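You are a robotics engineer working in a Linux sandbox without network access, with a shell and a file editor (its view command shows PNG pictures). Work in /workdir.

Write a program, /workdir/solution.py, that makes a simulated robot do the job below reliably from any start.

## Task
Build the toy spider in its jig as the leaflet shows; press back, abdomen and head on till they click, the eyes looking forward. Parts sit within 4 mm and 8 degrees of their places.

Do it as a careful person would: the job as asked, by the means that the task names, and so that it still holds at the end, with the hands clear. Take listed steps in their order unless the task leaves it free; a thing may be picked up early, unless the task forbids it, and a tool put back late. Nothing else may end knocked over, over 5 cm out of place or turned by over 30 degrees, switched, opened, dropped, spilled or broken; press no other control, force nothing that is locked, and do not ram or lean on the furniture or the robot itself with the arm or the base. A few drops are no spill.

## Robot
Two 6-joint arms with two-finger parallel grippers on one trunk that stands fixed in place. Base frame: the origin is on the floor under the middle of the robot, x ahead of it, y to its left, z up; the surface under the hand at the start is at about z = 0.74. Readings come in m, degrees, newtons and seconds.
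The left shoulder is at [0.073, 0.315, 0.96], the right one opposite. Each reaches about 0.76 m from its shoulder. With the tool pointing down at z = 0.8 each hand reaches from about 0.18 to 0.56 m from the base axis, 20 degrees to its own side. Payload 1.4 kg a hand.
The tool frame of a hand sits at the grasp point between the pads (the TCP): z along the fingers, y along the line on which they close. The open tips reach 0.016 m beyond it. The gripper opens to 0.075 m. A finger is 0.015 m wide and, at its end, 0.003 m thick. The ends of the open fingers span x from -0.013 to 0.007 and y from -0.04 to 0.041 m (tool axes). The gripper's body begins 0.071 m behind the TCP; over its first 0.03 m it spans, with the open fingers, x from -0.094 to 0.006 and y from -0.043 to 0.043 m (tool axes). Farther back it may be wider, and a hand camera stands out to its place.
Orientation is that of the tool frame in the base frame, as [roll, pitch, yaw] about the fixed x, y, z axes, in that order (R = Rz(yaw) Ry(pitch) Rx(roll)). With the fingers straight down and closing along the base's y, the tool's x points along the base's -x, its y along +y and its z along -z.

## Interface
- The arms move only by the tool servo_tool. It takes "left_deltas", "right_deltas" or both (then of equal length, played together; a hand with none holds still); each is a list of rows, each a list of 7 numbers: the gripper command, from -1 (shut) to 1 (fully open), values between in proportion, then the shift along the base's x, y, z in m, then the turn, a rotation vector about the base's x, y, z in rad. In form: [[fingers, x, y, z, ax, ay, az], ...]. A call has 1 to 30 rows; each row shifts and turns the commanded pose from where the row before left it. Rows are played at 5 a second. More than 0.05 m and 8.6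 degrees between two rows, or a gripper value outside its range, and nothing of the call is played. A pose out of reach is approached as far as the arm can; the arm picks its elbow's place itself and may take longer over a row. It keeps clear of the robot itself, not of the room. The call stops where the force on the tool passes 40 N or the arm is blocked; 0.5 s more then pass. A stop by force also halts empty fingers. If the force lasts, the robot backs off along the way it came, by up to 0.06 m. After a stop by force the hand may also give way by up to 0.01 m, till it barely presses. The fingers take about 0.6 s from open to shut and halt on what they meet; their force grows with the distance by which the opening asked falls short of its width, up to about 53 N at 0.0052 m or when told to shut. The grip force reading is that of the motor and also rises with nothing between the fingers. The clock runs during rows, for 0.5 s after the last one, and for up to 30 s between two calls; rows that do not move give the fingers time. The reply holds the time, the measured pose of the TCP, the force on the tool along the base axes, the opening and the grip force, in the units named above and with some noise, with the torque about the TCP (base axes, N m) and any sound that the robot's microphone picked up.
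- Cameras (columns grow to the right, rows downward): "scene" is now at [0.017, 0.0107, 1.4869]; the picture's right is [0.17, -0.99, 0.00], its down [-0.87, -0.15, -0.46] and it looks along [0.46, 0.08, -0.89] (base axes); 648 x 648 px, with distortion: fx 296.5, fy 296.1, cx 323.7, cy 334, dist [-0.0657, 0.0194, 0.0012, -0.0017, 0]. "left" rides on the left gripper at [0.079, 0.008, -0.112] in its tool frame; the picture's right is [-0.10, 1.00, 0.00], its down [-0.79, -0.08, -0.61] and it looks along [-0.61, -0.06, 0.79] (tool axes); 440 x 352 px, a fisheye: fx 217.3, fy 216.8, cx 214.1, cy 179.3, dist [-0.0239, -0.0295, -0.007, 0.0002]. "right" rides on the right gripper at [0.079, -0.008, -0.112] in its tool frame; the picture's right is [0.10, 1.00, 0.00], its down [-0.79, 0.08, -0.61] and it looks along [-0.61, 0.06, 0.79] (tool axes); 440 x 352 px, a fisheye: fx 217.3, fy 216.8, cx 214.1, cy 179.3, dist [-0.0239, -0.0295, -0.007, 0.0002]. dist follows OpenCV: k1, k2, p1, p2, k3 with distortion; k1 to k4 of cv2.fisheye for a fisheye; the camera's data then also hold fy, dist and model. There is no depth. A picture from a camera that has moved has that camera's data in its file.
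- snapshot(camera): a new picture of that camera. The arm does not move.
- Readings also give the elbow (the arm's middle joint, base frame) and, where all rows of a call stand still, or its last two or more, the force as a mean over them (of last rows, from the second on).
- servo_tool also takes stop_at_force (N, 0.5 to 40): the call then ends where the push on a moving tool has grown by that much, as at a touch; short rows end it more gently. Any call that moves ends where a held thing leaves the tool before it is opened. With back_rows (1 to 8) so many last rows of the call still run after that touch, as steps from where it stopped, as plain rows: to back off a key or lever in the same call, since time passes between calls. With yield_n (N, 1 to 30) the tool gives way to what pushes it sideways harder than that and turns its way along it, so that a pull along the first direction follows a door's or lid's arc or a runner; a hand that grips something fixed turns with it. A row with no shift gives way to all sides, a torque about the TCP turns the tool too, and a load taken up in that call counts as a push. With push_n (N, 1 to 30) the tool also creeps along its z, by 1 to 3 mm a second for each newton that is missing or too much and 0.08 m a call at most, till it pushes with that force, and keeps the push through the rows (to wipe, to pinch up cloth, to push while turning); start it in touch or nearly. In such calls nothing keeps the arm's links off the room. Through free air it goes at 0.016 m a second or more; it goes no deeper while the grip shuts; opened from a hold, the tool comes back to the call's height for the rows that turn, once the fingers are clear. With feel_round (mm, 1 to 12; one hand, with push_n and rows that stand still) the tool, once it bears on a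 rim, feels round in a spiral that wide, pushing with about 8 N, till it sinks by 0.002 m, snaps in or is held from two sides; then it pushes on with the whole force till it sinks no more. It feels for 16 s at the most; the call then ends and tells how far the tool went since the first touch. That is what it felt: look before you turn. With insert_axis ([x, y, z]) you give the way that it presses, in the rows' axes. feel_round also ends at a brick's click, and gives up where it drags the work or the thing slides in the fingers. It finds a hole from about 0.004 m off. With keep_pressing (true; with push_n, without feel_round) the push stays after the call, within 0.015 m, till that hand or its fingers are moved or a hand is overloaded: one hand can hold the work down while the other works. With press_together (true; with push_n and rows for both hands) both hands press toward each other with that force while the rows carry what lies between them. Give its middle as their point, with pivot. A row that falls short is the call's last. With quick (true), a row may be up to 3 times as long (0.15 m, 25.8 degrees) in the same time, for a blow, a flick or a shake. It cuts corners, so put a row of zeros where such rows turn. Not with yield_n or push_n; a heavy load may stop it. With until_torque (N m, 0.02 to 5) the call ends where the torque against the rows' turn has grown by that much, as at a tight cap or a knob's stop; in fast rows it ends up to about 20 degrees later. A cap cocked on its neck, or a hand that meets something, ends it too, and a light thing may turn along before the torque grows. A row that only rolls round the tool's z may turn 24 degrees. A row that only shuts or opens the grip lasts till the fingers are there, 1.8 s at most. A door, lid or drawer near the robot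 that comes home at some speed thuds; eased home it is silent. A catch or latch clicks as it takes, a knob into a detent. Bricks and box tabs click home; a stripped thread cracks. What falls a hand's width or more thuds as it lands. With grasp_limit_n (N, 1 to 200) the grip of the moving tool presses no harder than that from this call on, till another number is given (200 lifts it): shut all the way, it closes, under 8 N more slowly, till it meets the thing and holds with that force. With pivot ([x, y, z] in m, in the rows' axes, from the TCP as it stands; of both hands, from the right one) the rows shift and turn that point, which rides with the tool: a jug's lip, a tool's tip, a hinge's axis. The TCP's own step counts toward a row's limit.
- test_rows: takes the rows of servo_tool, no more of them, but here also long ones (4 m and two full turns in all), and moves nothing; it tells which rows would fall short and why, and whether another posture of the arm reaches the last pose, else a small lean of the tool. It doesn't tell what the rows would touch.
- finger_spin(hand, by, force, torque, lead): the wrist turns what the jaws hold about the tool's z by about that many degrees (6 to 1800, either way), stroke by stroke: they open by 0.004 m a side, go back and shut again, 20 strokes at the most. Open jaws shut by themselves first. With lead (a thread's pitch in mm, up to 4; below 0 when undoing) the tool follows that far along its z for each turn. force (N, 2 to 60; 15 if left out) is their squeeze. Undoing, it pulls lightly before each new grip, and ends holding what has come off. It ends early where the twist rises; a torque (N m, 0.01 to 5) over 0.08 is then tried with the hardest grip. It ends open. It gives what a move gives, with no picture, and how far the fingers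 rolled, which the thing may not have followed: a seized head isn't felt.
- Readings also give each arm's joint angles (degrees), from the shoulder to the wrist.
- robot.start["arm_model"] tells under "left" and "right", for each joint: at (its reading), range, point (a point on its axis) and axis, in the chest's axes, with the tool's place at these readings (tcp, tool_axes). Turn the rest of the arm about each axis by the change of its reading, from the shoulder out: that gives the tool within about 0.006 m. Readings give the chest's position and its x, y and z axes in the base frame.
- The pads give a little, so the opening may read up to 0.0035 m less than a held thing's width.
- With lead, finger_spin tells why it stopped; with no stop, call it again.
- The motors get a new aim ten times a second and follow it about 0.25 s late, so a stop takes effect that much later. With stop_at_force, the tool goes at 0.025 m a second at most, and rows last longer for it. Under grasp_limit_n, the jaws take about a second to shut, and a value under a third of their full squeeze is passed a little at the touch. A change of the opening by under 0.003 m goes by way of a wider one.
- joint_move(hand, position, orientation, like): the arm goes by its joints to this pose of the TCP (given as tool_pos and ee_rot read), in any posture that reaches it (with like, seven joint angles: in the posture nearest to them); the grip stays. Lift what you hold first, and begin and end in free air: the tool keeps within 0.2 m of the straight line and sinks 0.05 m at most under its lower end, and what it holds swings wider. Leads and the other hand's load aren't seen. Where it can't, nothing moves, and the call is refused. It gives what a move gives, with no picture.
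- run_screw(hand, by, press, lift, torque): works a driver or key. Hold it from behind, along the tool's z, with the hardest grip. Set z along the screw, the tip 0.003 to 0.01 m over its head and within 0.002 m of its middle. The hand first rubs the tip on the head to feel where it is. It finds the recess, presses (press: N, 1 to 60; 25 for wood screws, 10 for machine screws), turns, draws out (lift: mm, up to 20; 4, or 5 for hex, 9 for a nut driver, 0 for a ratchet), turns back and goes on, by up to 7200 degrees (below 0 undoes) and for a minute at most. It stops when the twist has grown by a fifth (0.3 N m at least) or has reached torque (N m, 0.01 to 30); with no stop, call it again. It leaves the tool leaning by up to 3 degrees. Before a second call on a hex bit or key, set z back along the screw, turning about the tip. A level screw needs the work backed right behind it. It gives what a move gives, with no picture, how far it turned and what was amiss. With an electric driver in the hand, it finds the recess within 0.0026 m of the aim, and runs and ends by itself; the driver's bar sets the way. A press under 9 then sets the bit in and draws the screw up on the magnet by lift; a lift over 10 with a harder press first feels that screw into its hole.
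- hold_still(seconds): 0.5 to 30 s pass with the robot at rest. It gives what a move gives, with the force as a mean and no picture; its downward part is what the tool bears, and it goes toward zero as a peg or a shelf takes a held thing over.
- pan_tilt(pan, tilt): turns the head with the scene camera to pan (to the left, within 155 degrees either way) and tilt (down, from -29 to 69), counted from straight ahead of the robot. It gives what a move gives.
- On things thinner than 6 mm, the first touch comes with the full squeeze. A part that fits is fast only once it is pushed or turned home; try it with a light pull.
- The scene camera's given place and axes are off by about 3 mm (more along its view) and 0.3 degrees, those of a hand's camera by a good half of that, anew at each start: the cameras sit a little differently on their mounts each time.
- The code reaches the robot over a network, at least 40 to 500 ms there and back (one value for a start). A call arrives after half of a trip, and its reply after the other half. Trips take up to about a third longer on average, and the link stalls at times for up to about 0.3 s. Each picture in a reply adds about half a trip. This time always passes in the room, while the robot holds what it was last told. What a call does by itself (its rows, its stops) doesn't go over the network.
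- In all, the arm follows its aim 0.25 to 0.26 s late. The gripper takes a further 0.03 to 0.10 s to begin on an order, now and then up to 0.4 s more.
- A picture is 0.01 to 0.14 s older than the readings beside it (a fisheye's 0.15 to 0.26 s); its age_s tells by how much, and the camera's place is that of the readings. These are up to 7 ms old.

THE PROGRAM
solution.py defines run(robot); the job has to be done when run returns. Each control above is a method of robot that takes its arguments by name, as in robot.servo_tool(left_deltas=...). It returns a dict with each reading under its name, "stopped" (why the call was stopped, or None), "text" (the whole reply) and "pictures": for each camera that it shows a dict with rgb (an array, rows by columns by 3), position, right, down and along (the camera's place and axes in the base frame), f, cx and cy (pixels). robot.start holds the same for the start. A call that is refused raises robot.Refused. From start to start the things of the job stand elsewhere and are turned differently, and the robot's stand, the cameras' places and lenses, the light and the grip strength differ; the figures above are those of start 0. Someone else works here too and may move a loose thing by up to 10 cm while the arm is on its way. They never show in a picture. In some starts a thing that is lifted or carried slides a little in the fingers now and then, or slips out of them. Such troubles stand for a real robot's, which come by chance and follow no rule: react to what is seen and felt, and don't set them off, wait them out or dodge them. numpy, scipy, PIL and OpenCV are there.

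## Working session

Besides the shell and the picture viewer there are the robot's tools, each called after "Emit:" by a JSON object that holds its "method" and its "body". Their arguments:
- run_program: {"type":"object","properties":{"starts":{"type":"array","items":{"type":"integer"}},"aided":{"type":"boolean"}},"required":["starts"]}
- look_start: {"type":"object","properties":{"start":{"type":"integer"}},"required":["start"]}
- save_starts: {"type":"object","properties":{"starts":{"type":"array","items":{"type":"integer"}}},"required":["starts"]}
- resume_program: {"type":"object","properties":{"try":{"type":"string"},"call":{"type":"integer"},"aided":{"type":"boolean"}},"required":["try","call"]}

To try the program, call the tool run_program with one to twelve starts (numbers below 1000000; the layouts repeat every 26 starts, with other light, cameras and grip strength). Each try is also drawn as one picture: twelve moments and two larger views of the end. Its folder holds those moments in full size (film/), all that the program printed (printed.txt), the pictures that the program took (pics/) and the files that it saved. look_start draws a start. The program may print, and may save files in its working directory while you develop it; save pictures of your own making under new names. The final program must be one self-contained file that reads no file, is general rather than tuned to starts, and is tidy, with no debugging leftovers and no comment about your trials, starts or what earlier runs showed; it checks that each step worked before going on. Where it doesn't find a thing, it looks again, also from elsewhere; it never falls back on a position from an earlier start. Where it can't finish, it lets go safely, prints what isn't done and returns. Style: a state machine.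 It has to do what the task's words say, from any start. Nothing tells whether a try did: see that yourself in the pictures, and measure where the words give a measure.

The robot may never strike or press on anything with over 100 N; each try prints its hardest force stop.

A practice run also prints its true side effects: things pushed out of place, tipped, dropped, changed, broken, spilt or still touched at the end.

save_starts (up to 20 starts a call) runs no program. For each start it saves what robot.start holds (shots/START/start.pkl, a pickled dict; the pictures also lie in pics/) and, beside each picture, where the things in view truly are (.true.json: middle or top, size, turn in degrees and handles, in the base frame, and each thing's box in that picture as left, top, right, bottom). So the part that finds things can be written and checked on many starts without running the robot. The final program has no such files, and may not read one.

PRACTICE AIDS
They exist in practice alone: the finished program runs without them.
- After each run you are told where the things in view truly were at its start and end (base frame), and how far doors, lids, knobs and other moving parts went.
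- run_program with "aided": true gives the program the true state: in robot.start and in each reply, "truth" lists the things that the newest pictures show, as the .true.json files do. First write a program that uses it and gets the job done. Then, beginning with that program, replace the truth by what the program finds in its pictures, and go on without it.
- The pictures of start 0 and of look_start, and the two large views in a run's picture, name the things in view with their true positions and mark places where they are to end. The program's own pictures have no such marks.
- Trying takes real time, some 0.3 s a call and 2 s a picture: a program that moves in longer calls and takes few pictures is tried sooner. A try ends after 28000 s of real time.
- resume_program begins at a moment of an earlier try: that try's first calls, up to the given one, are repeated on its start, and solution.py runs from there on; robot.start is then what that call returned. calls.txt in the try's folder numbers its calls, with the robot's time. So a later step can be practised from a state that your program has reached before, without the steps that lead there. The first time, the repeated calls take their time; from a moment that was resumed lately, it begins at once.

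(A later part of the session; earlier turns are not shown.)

Emit:
{"method": "run_program", "body": {"starts": [2605,5216,7824,10408,13002,15619,18221,20811,23414,26004,28607,31223]}}

```text
start 2605: the program ran to its end; ended at 612 s after 306 calls; force stops 0; side effects: none; picture: runs/028_start2605/film.png
truly, at the start (base frame, m): short leg middle [0.487, 0.413, 0.775], turned 70.0 degrees; short leg middle [0.53, 0.397, 0.775], turned 70.0 degrees; long leg middle [0.576, 0.389, 0.777], turned 70.0 degrees; long leg middle [0.619, 0.373, 0.777], turned 70.0 degrees; short leg middle [0.466, -0.229, 0.775], turned -94.0 degrees; short leg middle [0.512, -0.233, 0.775], turned -94.0 degrees; long leg middle [0.557, -0.244, 0.777], turned -94.0 degrees; long leg middle [0.603, -0.248, 0.777], turned -94.0 degrees; spider back middle [0.619, -0.051, 0.752], turned 139.0 degrees; spider abdomen middle [0.522, -0.084, 0.764], turned -40.0 degrees; spider head middle [0.318, -0.018, 0.756], turned 144.0 degrees; treat insert middle [0.495, -0.44, 0.764], turned -80.0 degrees; spider belly middle [0.509, 0.105, 0.762], turned -90.0 degrees; party bucket middle [0.495, -0.675, 0.812], turned 180.0 degrees; leg block middle [0.535, -0.239, 0.751], turned -94.0 degrees; leg block middle [0.553, 0.393, 0.751], turned -110.0 degrees
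truly, at the end (base frame, m): short leg middle [0.52, 0.162, 0.775], turned 75.0 degrees; short leg middle [0.489, 0.162, 0.775], turned 105.0 degrees; long leg middle [0.457, 0.153, 0.777], turned 134.0 degrees; long leg middle [0.552, 0.152, 0.777], turned 45.0 degrees; short leg middle [0.489, 0.048, 0.775], turned -106.0 degrees; short leg middle [0.521, 0.048, 0.775], turned -74.0 degrees; long leg middle [0.458, 0.057, 0.777], turned -134.0 degrees; long leg middle [0.553, 0.058, 0.777], turned -43.0 degrees; spider back middle [0.505, 0.105, 0.781], turned -173.0 degrees; spider abdomen middle [0.565, 0.105, 0.782], turned -54.0 degrees; spider head middle [0.452, 0.105, 0.774], turned -90.0 degrees; ball of twine middle [0.428, 0.552, 0.776], turned -84.0 degrees; treat insert middle [0.495, -0.44, 0.764], turned -80.0 degrees; bare tree middle [0.335, 0.72, 0.796], turned -90.0 degrees; slotted block middle [0.335, 0.72, 0.748], turned -90.0 degrees; party bucket middle [0.495, -0.675, 0.812], turned 180.0 degrees
The spider is built.

start 5216: the program ran to its end; ended at 659 s after 314 calls; force stops 0; side effects: none; picture: runs/028_start5216/film.png
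truly, at the start (base frame, m): short leg middle [0.32, 0.351, 0.775], turned 56.0 degrees; short leg middle [0.358, 0.325, 0.775], turned 56.0 degrees; long leg middle [0.401, 0.306, 0.777], turned 56.0 degrees; long leg middle [0.439, 0.281, 0.777], turned 56.0 degrees; short leg middle [0.302, -0.152, 0.775], turned -105.0 degrees; short leg middle [0.347, -0.163, 0.775], turned -105.0 degrees; long leg middle [0.389, -0.183, 0.777], turned -105.0 degrees; long leg middle [0.434, -0.194, 0.777], turned -105.0 degrees; spider back middle [0.36, 0.153, 0.752], turned 151.0 degrees; spider abdomen middle [0.575, -0.113, 0.764], turned 128.0 degrees; spider head middle [0.534, 0.223, 0.756], turned 59.0 degrees; leg block middle [0.379, 0.316, 0.751], turned -124.0 degrees; treat insert middle [0.495, -0.49, 0.764], turned -80.0 degrees; leg block middle [0.368, -0.173, 0.751], turned -105.0 degrees; ball of twine middle [0.44, 0.474, 0.776], turned -90.0 degrees; spider belly middle [0.509, 0.055, 0.762], turned -90.0 degrees
truly, at the end (base frame, m): short leg middle [0.521, 0.112, 0.775], turned 75.0 degrees; short leg middle [0.49, 0.113, 0.775], turned 105.0 degrees; long leg middle [0.554, 0.102, 0.777], turned 44.0 degrees; long leg middle [0.458, 0.103, 0.777], turned 135.0 degrees; short leg middle [0.49, -0.002, 0.775], turned -105.0 degrees; short leg middle [0.521, -0.002, 0.775], turned -75.0 degrees; long leg middle [0.458, 0.007, 0.777], turned -135.0 degrees; long leg middle [0.553, 0.007, 0.777], turned -46.0 degrees; spider back middle [0.505, 0.055, 0.781], turned 119.0 degrees; spider abdomen middle [0.565, 0.055, 0.782], turned 162.0 degrees; spider head middle [0.452, 0.055, 0.774], turned -91.0 degrees; ball of twine middle [0.44, 0.474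, 0.776], turned -90.0 degrees; house side middle [0.26, 0.67, 0.779], turned -90.0 degrees; bare tree middle [0.335, 0.67, 0.796], turned -90.0 degrees; leg block middle [0.383, 0.317, 0.751], turned -124.0 degrees; slotted block middle [0.335, 0.67, 0.748], turned -90.0 degrees
The spider is built.

start 7824: the program ran to its end; ended at 554 s after 301 calls; force stops 0; side effects: none; picture: runs/028_start7824/film.png
truly, at the start (base frame, m): short leg middle [0.398, 0.208, 0.775], turned 126.0 degrees; short leg middle [0.435, 0.235, 0.775], turned 126.0 degrees; long leg middle [0.468, 0.268, 0.777], turned 126.0 degrees; long leg middle [0.505, 0.295, 0.777], turned 126.0 degrees; short leg middle [0.492, -0.264, 0.775], turned -79.0 degrees; short leg middle [0.537, -0.256, 0.775], turned -79.0 degrees; long leg middle [0.584, -0.255, 0.777], turned -79.0 degrees; long leg middle [0.629, -0.246, 0.777], turned -79.0 degrees; spider back middle [0.689, 0.142, 0.752], turned 58.0 degrees; spider abdomen middle [0.352, -0.016, 0.764], turned -18.0 degrees; spider head middle [0.355, -0.306, 0.756], turned -171.0 degrees; house side middle [0.31, 0.62, 0.779], turned -90.0 degrees; bare tree middle [0.385, 0.62, 0.796], turned -90.0 degrees; slotted block middle [0.385, 0.62, 0.748], turned -90.0 degrees; window gable middle [0.46, 0.62, 0.811], turned -90.0 degrees; ball of twine middle [0.571, 0.433, 0.776], turned -65.0 degrees
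truly, at the end (base frame, m): short leg middle [0.54, 0.062, 0.775], turned 105.0 degrees; short leg middle [0.57, 0.062, 0.775], turned 76.0 degrees; long leg middle [0.509, 0.053, 0.777], turned 134.0 degrees; long leg middle [0.604, 0.052, 0.777], turned 44.0 degrees; short leg middle [0.571, -0.052, 0.775], turned -75.0 degrees; short leg middle [0.54, -0.052, 0.775], turned -105.0 degrees; long leg middle [0.509, -0.043, 0.777], turned -134.0 degrees; long leg middle [0.603, -0.042, 0.777], turned -45.0 degrees; spider back middle [0.555, 0.005, 0.781], turned 1.0 degrees; spider abdomen middle [0.615, 0.005, 0.782], turned -13.0 degrees; spider head middle [0.502, 0.005, 0.774], turned -88.0 degrees; house side middle [0.31, 0.62, 0.779], turned -90.0 degrees; bare tree middle [0.385, 0.62, 0.796], turned -90.0 degrees; slotted block middle [0.385, 0.62, 0.748], turned -90.0 degrees; window gable middle [0.46, 0.62, 0.811], turned -90.0 degrees; treat insert middle [0.545, -0.54, 0.764], turned -80.0 degrees
The spider is built.

start 10408: the program ran to its end; ended at 734 s after 366 calls; force stops 0; side effects: none; picture: runs/028_start10408/film.png
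truly, at the start (base frame, m): short leg middle [0.544, 0.242, 0.775], turned 81.0 degrees; short leg middle [0.59, 0.235, 0.775], turned 81.0 degrees; long leg middle [0.636, 0.235, 0.777], turned 81.0 degrees; long leg middle [0.682, 0.228, 0.777], turned 81.0 degrees; short leg middle [0.412, -0.294, 0.775], turned -86.0 degrees; short leg middle [0.458, -0.29, 0.775], turned -86.0 degrees; long leg middle [0.505, -0.295, 0.777], turned -86.0 degrees; long leg middle [0.551, -0.292, 0.777], turned -86.0 degrees; spider back middle [0.347, 0.158, 0.752], turned 24.0 degrees; spider abdomen middle [0.406, -0.167, 0.764], turned 139.0 degrees; spider head middle [0.675, -0.269, 0.756], turned 144.0 degrees; house side middle [0.31, 0.62, 0.779], turned -90.0 degrees; bare tree middle [0.385, 0.62, 0.796], turned -90.0 degrees; slotted block middle [0.385, 0.62, 0.748], turned -90.0 degrees; window gable middle [0.46, 0.62, 0.811], turned -90.0 degrees; ball of twine middle [0.555, 0.388, 0.776], turned -83.0 degrees
truly, at the end (base frame, m): short leg middle [0.571, 0.062, 0.775], turned 75.0 degrees; short leg middle [0.54, 0.062, 0.775], turned 105.0 degrees; long leg middle [0.604, 0.052, 0.777], turned 44.0 degrees; long leg middle [0.509, 0.054, 0.777], turned 134.0 degrees; short leg middle [0.571, -0.052, 0.775], turned -75.0 degrees; short leg middle [0.54, -0.052, 0.775], turned -105.0 degrees; long leg middle [0.508, -0.042, 0.777], turned -135.0 degrees; long leg middle [0.603, -0.042, 0.777], turned -45.0 degrees; spider back middle [0.555, 0.005, 0.781], turned -12.0 degrees; spider abdomen middle [0.615, 0.005, 0.782], turned 167.0 degrees; spider head middle [0.502, 0.005, 0.774], turned -92.0 degrees; house side middle [0.31, 0.62, 0.779],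 turned -90.0 degrees; slotted block middle [0.385, 0.62, 0.748], turned -90.0 degrees; window gable middle [0.46, 0.62, 0.811], turned -90.0 degrees; leg block middle [0.482, -0.292, 0.751], turned -86.0 degrees; treat insert middle [0.545, -0.54, 0.764], turned -80.0 degrees
In state APPROACH: the head is not seen where it was.
The spider is built.

start 13002: the program ran to its end; ended at 610 s after 301 calls; force stops 0; side effects: none; picture: runs/028_start13002/film.png
truly, at the start (base frame, m): short leg middle [0.335, 0.186, 0.775], turned 91.0 degrees; short leg middle [0.381, 0.187, 0.775], turned 91.0 degrees; long leg middle [0.427, 0.196, 0.777], turned 91.0 degrees; long leg middle [0.473, 0.197, 0.777], turned 91.0 degrees; short leg middle [0.415, -0.35, 0.775], turned -52.0 degrees; short leg middle [0.451, -0.322, 0.775], turned -52.0 degrees; long leg middle [0.492, -0.3, 0.777], turned -52.0 degrees; long leg middle [0.529, -0.272, 0.777], turned -52.0 degrees; spider back middle [0.301, 0.026, 0.752], turned -113.0 degrees; spider abdomen middle [0.321, -0.122, 0.764], turned -2.0 degrees; spider head middle [0.482, -0.172, 0.756], turned 2.0 degrees; bare tree middle [0.335, 0.57, 0.796], turned -90.0 degrees; house side middle [0.26, 0.57, 0.779], turned -90.0 degrees; window gable middle [0.41, 0.57, 0.811], turned -90.0 degrees; slotted block middle [0.335, 0.57, 0.748], turned -90.0 degrees; ball of twine middle [0.465, 0.334, 0.776], turned -60.0 degrees
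truly, at the end (base frame, m): short leg middle [0.49, 0.012, 0.775], turned 106.0 degrees; short leg middle [0.52, 0.012, 0.775], turned 76.0 degrees; long leg middle [0.459, 0.003, 0.777], turned 134.0 degrees; long leg middle [0.553, 0.002, 0.777], turned 45.0 degrees; short leg middle [0.52, -0.102, 0.775], turned -75.0 degrees; short leg middle [0.49, -0.102, 0.775], turned -105.0 degrees; long leg middle [0.458, -0.093, 0.777], turned -135.0 degrees; long leg middle [0.553, -0.093, 0.777], turned -45.0 degrees; spider back middle [0.505, -0.045, 0.781], turned -99.0 degrees; spider abdomen middle [0.565, -0.045, 0.782], turned 15.0 degrees; spider head middle [0.452, -0.045, 0.774], turned -90.0 degrees; house side middle [0.26, 0.57, 0.779], turned -90.0 degrees; bare tree middle [0.335, 0.57, 0.796], turned -90.0 degrees; window gable middle [0.41, 0.57, 0.811], turned -90.0 degrees; slotted block middle [0.335, 0.57, 0.748], turned -90.0 degrees; ball of twine middle [0.465, 0.334, 0.776], turned -60.0 degrees
The spider is built.

start 15619: the program ran to its end; ended at 568 s after 303 calls; force stops 0; side effects: none; picture: runs/028_start15619/film.png
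truly, at the start (base frame, m): short leg middle [0.437, 0.298, 0.775], turned 93.0 degrees; short leg middle [0.483, 0.301, 0.775], turned 93.0 degrees; long leg middle [0.528, 0.311, 0.777], turned 93.0 degrees; long leg middle [0.574, 0.314, 0.777], turned 93.0 degrees; short leg middle [0.492, -0.299, 0.775], turned -109.0 degrees; short leg middle [0.536, -0.314, 0.775], turned -109.0 degrees; long leg middle [0.577, -0.337, 0.777], turned -109.0 degrees; long leg middle [0.62, -0.352, 0.777], turned -109.0 degrees; spider back middle [0.573, 0.172, 0.752], turned 83.0 degrees; spider abdomen middle [0.335, -0.04, 0.764], turned -143.0 degrees; spider head middle [0.229, -0.143, 0.756], turned -14.0 degrees; spider belly middle [0.508, 0.005, 0.762], turned -90.0 degrees; leg block middle [0.505, 0.306, 0.751], turned -87.0 degrees; leg block middle [0.556, -0.325, 0.751], turned -109.0 degrees; ball of twine middle [0.513, 0.444, 0.776], turned -82.0 degrees
truly, at the end (base frame, m): short leg middle [0.521, 0.063, 0.775], turned 75.0 degrees; short leg middle [0.49, 0.063, 0.775], turned 106.0 degrees; long leg middle [0.458, 0.053, 0.777], turned 135.0 degrees; long leg middle [0.553, 0.053, 0.777], turned 45.0 degrees; short leg middle [0.52, -0.052, 0.775], turned -75.0 degrees; short leg middle [0.49, -0.051, 0.775], turned -105.0 degrees; long leg middle [0.553, -0.042, 0.777], turned -45.0 degrees; long leg middle [0.458, -0.042, 0.777], turned -135.0 degrees; spider back middle [0.505, 0.006, 0.781], turned 42.0 degrees; spider abdomen middle [0.565, 0.006, 0.782], turned -140.0 degrees; spider head middle [0.452, 0.006, 0.774], turned -89.0 degrees; house side middle [0.26, 0.62, 0.779], turned -90.0 degrees; bare tree middle [0.335, 0.62, 0.796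], turned -90.0 degrees; window gable middle [0.41, 0.62, 0.811], turned -90.0 degrees; slotted block middle [0.335, 0.62, 0.748], turned -90.0 degrees; treat insert middle [0.495, -0.54, 0.764], turned -80.0 degrees
The spider is built.

start 18221: the program ran to its end; ended at 647 s after 356 calls; force stops 0; side effects: none; picture: runs/028_start18221/film.png
truly, at the start (base frame, m): short leg middle [0.477, 0.206, 0.775], turned 66.0 degrees; short leg middle [0.519, 0.188, 0.775], turned 66.0 degrees; long leg middle [0.565, 0.177, 0.777], turned 66.0 degrees; long leg middle [0.607, 0.158, 0.777], turned 66.0 degrees; short leg middle [0.361, -0.373, 0.775], turned -54.0 degrees; short leg middle [0.398, -0.345, 0.775], turned -54.0 degrees; long leg middle [0.44, -0.325, 0.777], turned -54.0 degrees; long leg middle [0.477, -0.298, 0.777], turned -54.0 degrees; spider back middle [0.389, -0.155, 0.752], turned -49.0 degrees; spider abdomen middle [0.676, -0.214, 0.764], turned -132.0 degrees; spider head middle [0.696, -0.028, 0.756], turned 165.0 degrees; house side middle [0.31, 0.57, 0.779], turned -90.0 degrees; bare tree middle [0.385, 0.57, 0.796], turned -90.0 degrees; window gable middle [0.46, 0.57, 0.811], turned -90.0 degrees; slotted block middle [0.385, 0.57, 0.748], turned -90.0 degrees; leg block middle [0.419, -0.335, 0.751], turned -54.0 degrees
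truly, at the end (base frame, m): short leg middle [0.571, 0.013, 0.775], turned 75.0 degrees; short leg middle [0.54, 0.012, 0.775], turned 106.0 degrees; long leg middle [0.508, 0.003, 0.777], turned 134.0 degrees; long leg middle [0.603, 0.003, 0.777], turned 45.0 degrees; short leg middle [0.57, -0.102, 0.775], turned -76.0 degrees; short leg middle [0.54, -0.102, 0.775], turned -105.0 degrees; long leg middle [0.603, -0.092, 0.777], turned -45.0 degrees; long leg middle [0.509, -0.093, 0.777], turned -134.0 degrees; spider back middle [0.555, -0.045, 0.781], turned -7.0 degrees; spider abdomen middle [0.615, -0.045, 0.782], turned -89.0 degrees; spider head middle [0.502, -0.045, 0.774], turned -92.0 degrees; house side middle [0.31, 0.57, 0.779], turned -90.0 degrees; bare tree middle [0.385, 0.57, 0.796], turned -90.0 degrees; slotted block middle [0.385, 0.57, 0.748], turned -90.0 degrees; window gable middle [0.46, 0.57, 0.811], turned -90.0 degrees; leg block middle [0.423, -0.336, 0.751], turned -54.0 degrees
In state PICK: the head does not lie as was thought.
The spider is built.

start 20811: the program ran to its end; ended at 529 s after 289 calls; force stops 0; side effects: none; picture: runs/028_start20811/film.png
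truly, at the start (base frame, m): short leg middle [0.421, 0.246, 0.775], turned 100.0 degrees; short leg middle [0.466, 0.254, 0.775], turned 100.0 degrees; long leg middle [0.51, 0.27, 0.777], turned 100.0 degrees; long leg middle [0.555, 0.278, 0.777], turned 100.0 degrees; short leg middle [0.462, -0.269, 0.775], turned -105.0 degrees; short leg middle [0.507, -0.281, 0.775], turned -105.0 degrees; long leg middle [0.549, -0.301, 0.777], turned -105.0 degrees; long leg middle [0.593, -0.313, 0.777], turned -105.0 degrees; spider back middle [0.343, -0.021, 0.752], turned 77.0 degrees; spider abdomen middle [0.501, -0.148, 0.764], turned 39.0 degrees; spider head middle [0.413, 0.051, 0.756], turned -92.0 degrees; leg block middle [0.488, 0.262, 0.751], turned -80.0 degrees; spider belly middle [0.559, 0.005, 0.762], turned -90.0 degrees; treat insert middle [0.545, -0.54, 0.764], turned -80.0 degrees; leg block middle [0.528, -0.291, 0.751], turned -105.0 degrees; ball of twine middle [0.581, 0.408, 0.776], turned -100.0 degrees
truly, at the end (base frame, m): short leg middle [0.571, 0.062, 0.775], turned 75.0 degrees; short leg middle [0.541, 0.062, 0.775], turned 104.0 degrees; long leg middle [0.509, 0.054, 0.777], turned 135.0 degrees; long leg middle [0.604, 0.052, 0.777], turned 44.0 degrees; short leg middle [0.571, -0.052, 0.775], turned -75.0 degrees; short leg middle [0.54, -0.052, 0.775], turned -105.0 degrees; long leg middle [0.508, -0.042, 0.777], turned -135.0 degrees; long leg middle [0.603, -0.042, 0.777], turned -45.0 degrees; spider back middle [0.555, 0.005, 0.781], turned 99.0 degrees; spider abdomen middle [0.615, 0.005, 0.782], turned 66.0 degrees; spider head middle [0.502, 0.005, 0.774], turned -92.0 degrees; house side middle [0.31, 0.62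, 0.779], turned -90.0 degrees; slotted block middle [0.385, 0.62, 0.748], turned -90.0 degrees; window gable middle [0.46, 0.62, 0.811], turned -90.0 degrees; treat insert middle [0.545, -0.54, 0.764], turned -80.0 degrees; ball of twine middle [0.581, 0.408, 0.776], turned -100.0 degrees
The spider is built.

start 23414: the program ran to its end; ended at 610 s after 309 calls; force stops 0; side effects: none; picture: runs/028_start23414/film.png
truly, at the start (base frame, m): short leg middle [0.365, 0.396, 0.775], turned 88.0 degrees; short leg middle [0.411, 0.394, 0.775], turned 88.0 degrees; long leg middle [0.458, 0.401, 0.777], turned 88.0 degrees; long leg middle [0.504, 0.4, 0.777], turned 88.0 degrees; short leg middle [0.466, -0.185, 0.775], turned -111.0 degrees; short leg middle [0.509, -0.201, 0.775], turned -111.0 degrees; long leg middle [0.549, -0.225, 0.777], turned -111.0 degrees; long leg middle [0.592, -0.242, 0.777], turned -111.0 degrees; spider back middle [0.583, 0.355, 0.752], turned 19.0 degrees; spider abdomen middle [0.243, 0.02, 0.764], turned -8.0 degrees; spider head middle [0.358, -0.017, 0.756], turned -51.0 degrees; treat insert middle [0.495, -0.44, 0.764], turned -80.0 degrees; house side middle [0.26, 0.72, 0.779], turned -90.0 degrees; ball of twine middle [0.457, 0.524, 0.776], turned -106.0 degrees; bare tree middle [0.335, 0.72, 0.796], turned -90.0 degrees; leg block middle [0.435, 0.398, 0.751], turned -92.0 degrees
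truly, at the end (base frame, m): short leg middle [0.489, 0.162, 0.775], turned 106.0 degrees; short leg middle [0.52, 0.162, 0.775], turned 75.0 degrees; long leg middle [0.457, 0.153, 0.777], turned 135.0 degrees; long leg middle [0.552, 0.153, 0.777], turned 45.0 degrees; short leg middle [0.49, 0.048, 0.775], turned -105.0 degrees; short leg middle [0.521, 0.048, 0.775], turned -75.0 degrees; long leg middle [0.458, 0.057, 0.777], turned -134.0 degrees; long leg middle [0.553, 0.058, 0.777], turned -44.0 degrees; spider back middle [0.505, 0.105, 0.781], turned -45.0 degrees; spider abdomen middle [0.565, 0.105, 0.782], turned 99.0 degrees; spider head middle [0.452, 0.105, 0.774], turned -90.0 degrees; ball of twine middle [0.457, 0.524, 0.776], turned -106.0 degrees; leg block middle [0.434, 0.399, 0.751], turned -92.0 degrees; treat insert middle [0.495, -0.44, 0.764], turned -80.0 degrees; bare tree middle [0.335, 0.72, 0.796], turned -90.0 degrees; window gable middle [0.41, 0.72, 0.811], turned -90.0 degrees
The spider is built.

start 26004: the program ran to its end; ended at 691 s after 334 calls; force stops 0; side effects: none; picture: runs/028_start26004/film.png
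truly, at the start (base frame, m): short leg middle [0.328, 0.427, 0.775], turned 81.0 degrees; short leg middle [0.374, 0.42, 0.775], turned 81.0 degrees; long leg middle [0.42, 0.421, 0.777], turned 81.0 degrees; long leg middle [0.466, 0.414, 0.777], turned 81.0 degrees; short leg middle [0.334, -0.188, 0.775], turned -71.0 degrees; short leg middle [0.378, -0.173, 0.775], turned -71.0 degrees; long leg middle [0.424, -0.165, 0.777], turned -71.0 degrees; long leg middle [0.467, -0.15, 0.777], turned -71.0 degrees; spider back middle [0.682, 0.371, 0.752], turned 88.0 degrees; spider abdomen middle [0.355, 0.011, 0.764], turned -154.0 degrees; spider head middle [0.631, -0.075, 0.756], turned 142.0 degrees; leg block middle [0.397, 0.42, 0.751], turned -99.0 degrees; treat insert middle [0.495, -0.39, 0.764], turned -80.0 degrees; spider belly middle [0.508, 0.155, 0.762], turned -90.0 degrees; party bucket middle [0.495, -0.625, 0.812], turned -180.0 degrees; leg block middle [0.401, -0.169, 0.751], turned -71.0 degrees
truly, at the end (base frame, m): short leg middle [0.49, 0.212, 0.775], turned 106.0 degrees; short leg middle [0.521, 0.213, 0.775], turned 75.0 degrees; long leg middle [0.458, 0.203, 0.777], turned 136.0 degrees; long leg middle [0.553, 0.203, 0.777], turned 45.0 degrees; short leg middle [0.49, 0.099, 0.775], turned -105.0 degrees; short leg middle [0.521, 0.098, 0.775], turned -76.0 degrees; long leg middle [0.553, 0.108, 0.777], turned -45.0 degrees; long leg middle [0.459, 0.107, 0.777], turned -133.0 degrees; spider back middle [0.505, 0.156, 0.781], turned 152.0 degrees; spider abdomen middle [0.565, 0.156, 0.782], turned -164.0 degrees; spider head middle [0.452, 0.156, 0.774], turned -89.0 degrees; leg block middle [0.397, 0.42, 0.751],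 turned -99.0 degrees; ball of twine middle [0.431, 0.594, 0.776], turned -84.0 degrees; treat insert middle [0.495, -0.39, 0.764], turned -80.0 degrees; party bucket middle [0.495, -0.625, 0.812], turned -180.0 degrees; window gable middle [0.41, 0.77, 0.811], turned -90.0 degrees
The spider is built.

start 28607: the program ran to its end; ended at 631 s after 357 calls; force stops 0; side effects: none; picture: runs/028_start28607/film.png
truly, at the start (base frame, m): short leg middle [0.318, 0.345, 0.775], turned 91.0 degrees; short leg middle [0.364, 0.345, 0.775], turned 91.0 degrees; long leg middle [0.41, 0.354, 0.777], turned 91.0 degrees; long leg middle [0.456, 0.355, 0.777], turned 91.0 degrees; short leg middle [0.503, -0.161, 0.775], turned -75.0 degrees; short leg middle [0.547, -0.149, 0.775], turned -75.0 degrees; long leg middle [0.593, -0.145, 0.777], turned -75.0 degrees; long leg middle [0.638, -0.134, 0.777], turned -75.0 degrees; spider back middle [0.762, 0.357, 0.752], turned 102.0 degrees; spider abdomen middle [0.655, 0.08, 0.764], turned 87.0 degrees; spider head middle [0.399, -0.156, 0.756], turned -149.0 degrees; leg block middle [0.387, 0.35, 0.751], turned -89.0 degrees; treat insert middle [0.495, -0.44, 0.764], turned -80.0 degrees; spider belly middle [0.508, 0.105, 0.762], turned -90.0 degrees; party bucket middle [0.495, -0.675, 0.812], turned -180.0 degrees; ball of twine middle [0.516, 0.489, 0.776], turned -57.0 degrees
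truly, at the end (base frame, m): short leg middle [0.521, 0.162, 0.775], turned 75.0 degrees; short leg middle [0.49, 0.163, 0.775], turned 105.0 degrees; long leg middle [0.553, 0.153, 0.777], turned 45.0 degrees; long leg middle [0.458, 0.153, 0.777], turned 135.0 degrees; short leg middle [0.521, 0.048, 0.775], turned -75.0 degrees; short leg middle [0.49, 0.048, 0.775], turned -106.0 degrees; long leg middle [0.459, 0.057, 0.777], turned -133.0 degrees; long leg middle [0.553, 0.058, 0.777], turned -45.0 degrees; spider back middle [0.505, 0.105, 0.781], turned 16.0 degrees; spider abdomen middle [0.565, 0.105, 0.782], turned 90.0 degrees; spider head middle [0.452, 0.106, 0.774], turned -90.0 degrees; leg block middle [0.387, 0.349, 0.751], turned -89.0 degrees; ball of twine middle [0.516, 0.489, 0.776], turned -57.0 degrees; treat insert middle [0.495, -0.44, 0.764], turned -80.0 degrees; bare tree middle [0.335, 0.72, 0.796], turned -90.0 degrees; window gable middle [0.41, 0.72, 0.811], turned -90.0 degrees
In state APPROACH: the head is not seen where it was.
The spider is built.

start 31223: the program ran to its end; ended at 676 s after 358 calls; force stops 0; side effects: none; picture: runs/028_start31223/film.png
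truly, at the start (base frame, m): short leg middle [0.436, 0.296, 0.775], turned 71.0 degrees; short leg middle [0.479, 0.281, 0.775], turned 71.0 degrees; long leg middle [0.525, 0.273, 0.777], turned 71.0 degrees; long leg middle [0.569, 0.258, 0.777], turned 71.0 degrees; short leg middle [0.421, -0.169, 0.775], turned -121.0 degrees; short leg middle [0.461, -0.193, 0.775], turned -121.0 degrees; long leg middle [0.496, -0.223, 0.777], turned -121.0 degrees; long leg middle [0.536, -0.247, 0.777], turned -121.0 degrees; spider back middle [0.708, 0.121, 0.752], turned 162.0 degrees; spider abdomen middle [0.693, -0.144, 0.764], turned 60.0 degrees; spider head middle [0.713, -0.017, 0.756], turned -161.0 degrees; house side middle [0.31, 0.67, 0.779], turned -90.0 degrees; bare tree middle [0.385, 0.67, 0.796], turned -90.0 degrees; slotted block middle [0.385, 0.67, 0.748], turned -90.0 degrees; window gable middle [0.46, 0.67, 0.811], turned -90.0 degrees; ball of twine middle [0.513, 0.455, 0.776], turned -105.0 degrees
truly, at the end (base frame, m): short leg middle [0.571, 0.113, 0.775], turned 75.0 degrees; short leg middle [0.54, 0.113, 0.775], turned 105.0 degrees; long leg middle [0.603, 0.103, 0.777], turned 45.0 degrees; long leg middle [0.508, 0.103, 0.777], turned 135.0 degrees; short leg middle [0.54, -0.002, 0.775], turned -104.0 degrees; short leg middle [0.571, -0.002, 0.775], turned -75.0 degrees; long leg middle [0.509, 0.007, 0.777], turned -133.0 degrees; long leg middle [0.603, 0.009, 0.777], turned -44.0 degrees; spider back middle [0.555, 0.056, 0.781], turned 98.0 degrees; spider abdomen middle [0.615, 0.056, 0.782], turned 99.0 degrees; spider head middle [0.502, 0.056, 0.774], turned -90.0 degrees; house side middle [0.31, 0.67, 0.779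], turned -90.0 degrees; ball of twine middle [0.513, 0.455, 0.776], turned -105.0 degrees; slotted block middle [0.385, 0.67, 0.748], turned -90.0 degrees; window gable middle [0.46, 0.67, 0.811], turned -90.0 degrees; treat insert middle [0.545, -0.49, 0.764], turned -80.0 degrees
The spider is built.
```

```bash
cd /workdir; cmp solution.py old/final_9c.py && cmp solution.py runs/028_start2605/solution.py && echo same; grep -il "thud" runs/028_*/calls.txt runs/028_*/printed.txt; ls runs/028_start10408/film | tail -3; ls runs/028_start10408/pics | grep scene; ls runs/028_start28607/pics | grep scene
python3 - <<'E'
import glob,cv2,numpy as np
ims=[]
def add(f,t):
    im=cv2.resize(cv2.imread(f),(330,264),interpolation=cv2.INTER_AREA);cv2.putText(im,t,(4,16),0,.5,(0,0,255),2);ims.append(im)
for d in sorted(glob.glob('runs/028_*')):
    add([f for f in sorted(glob.glob(d+'/pics/*.png')) if 'scene' not in f][-1],d.split('start')[1])
for s in (10408,28607):
    P=sorted(glob.glob(f'runs/028_start{s}/pics/*.png'));i=max(k for k,f in enumerate(P) if 'scene' in f)
    for k in (i-1,i+1): add(P[min(k,len(P)-1)],f'{s} #{k}')
cv2.imwrite('v/a.png',np.vstack([np.hstack(ims[i:i+4]) for i in range(0,16,4)]))
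E
```

```text
same
09_488s.png
10_606s.png
11_734s.png
000_scene.json
000_scene.png
005_scene.json
005_scene.png
369_scene.json
369_scene.png
000_scene.json
000_scene.png
006_scene.json
006_scene.png
361_scene.json
361_scene.png
```

View /workdir/v/a.png

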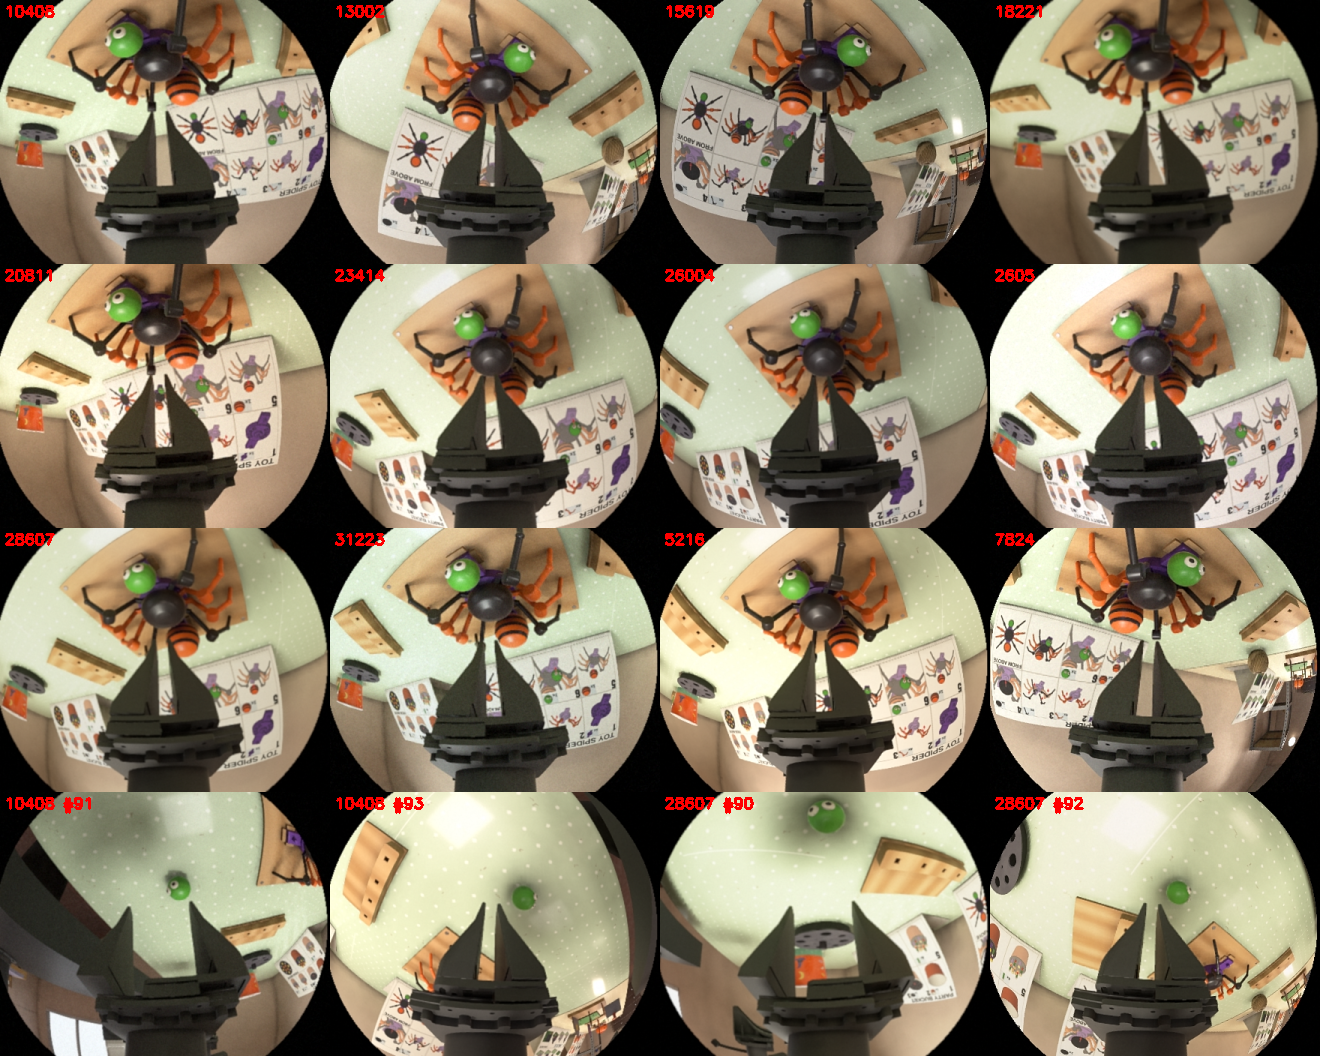

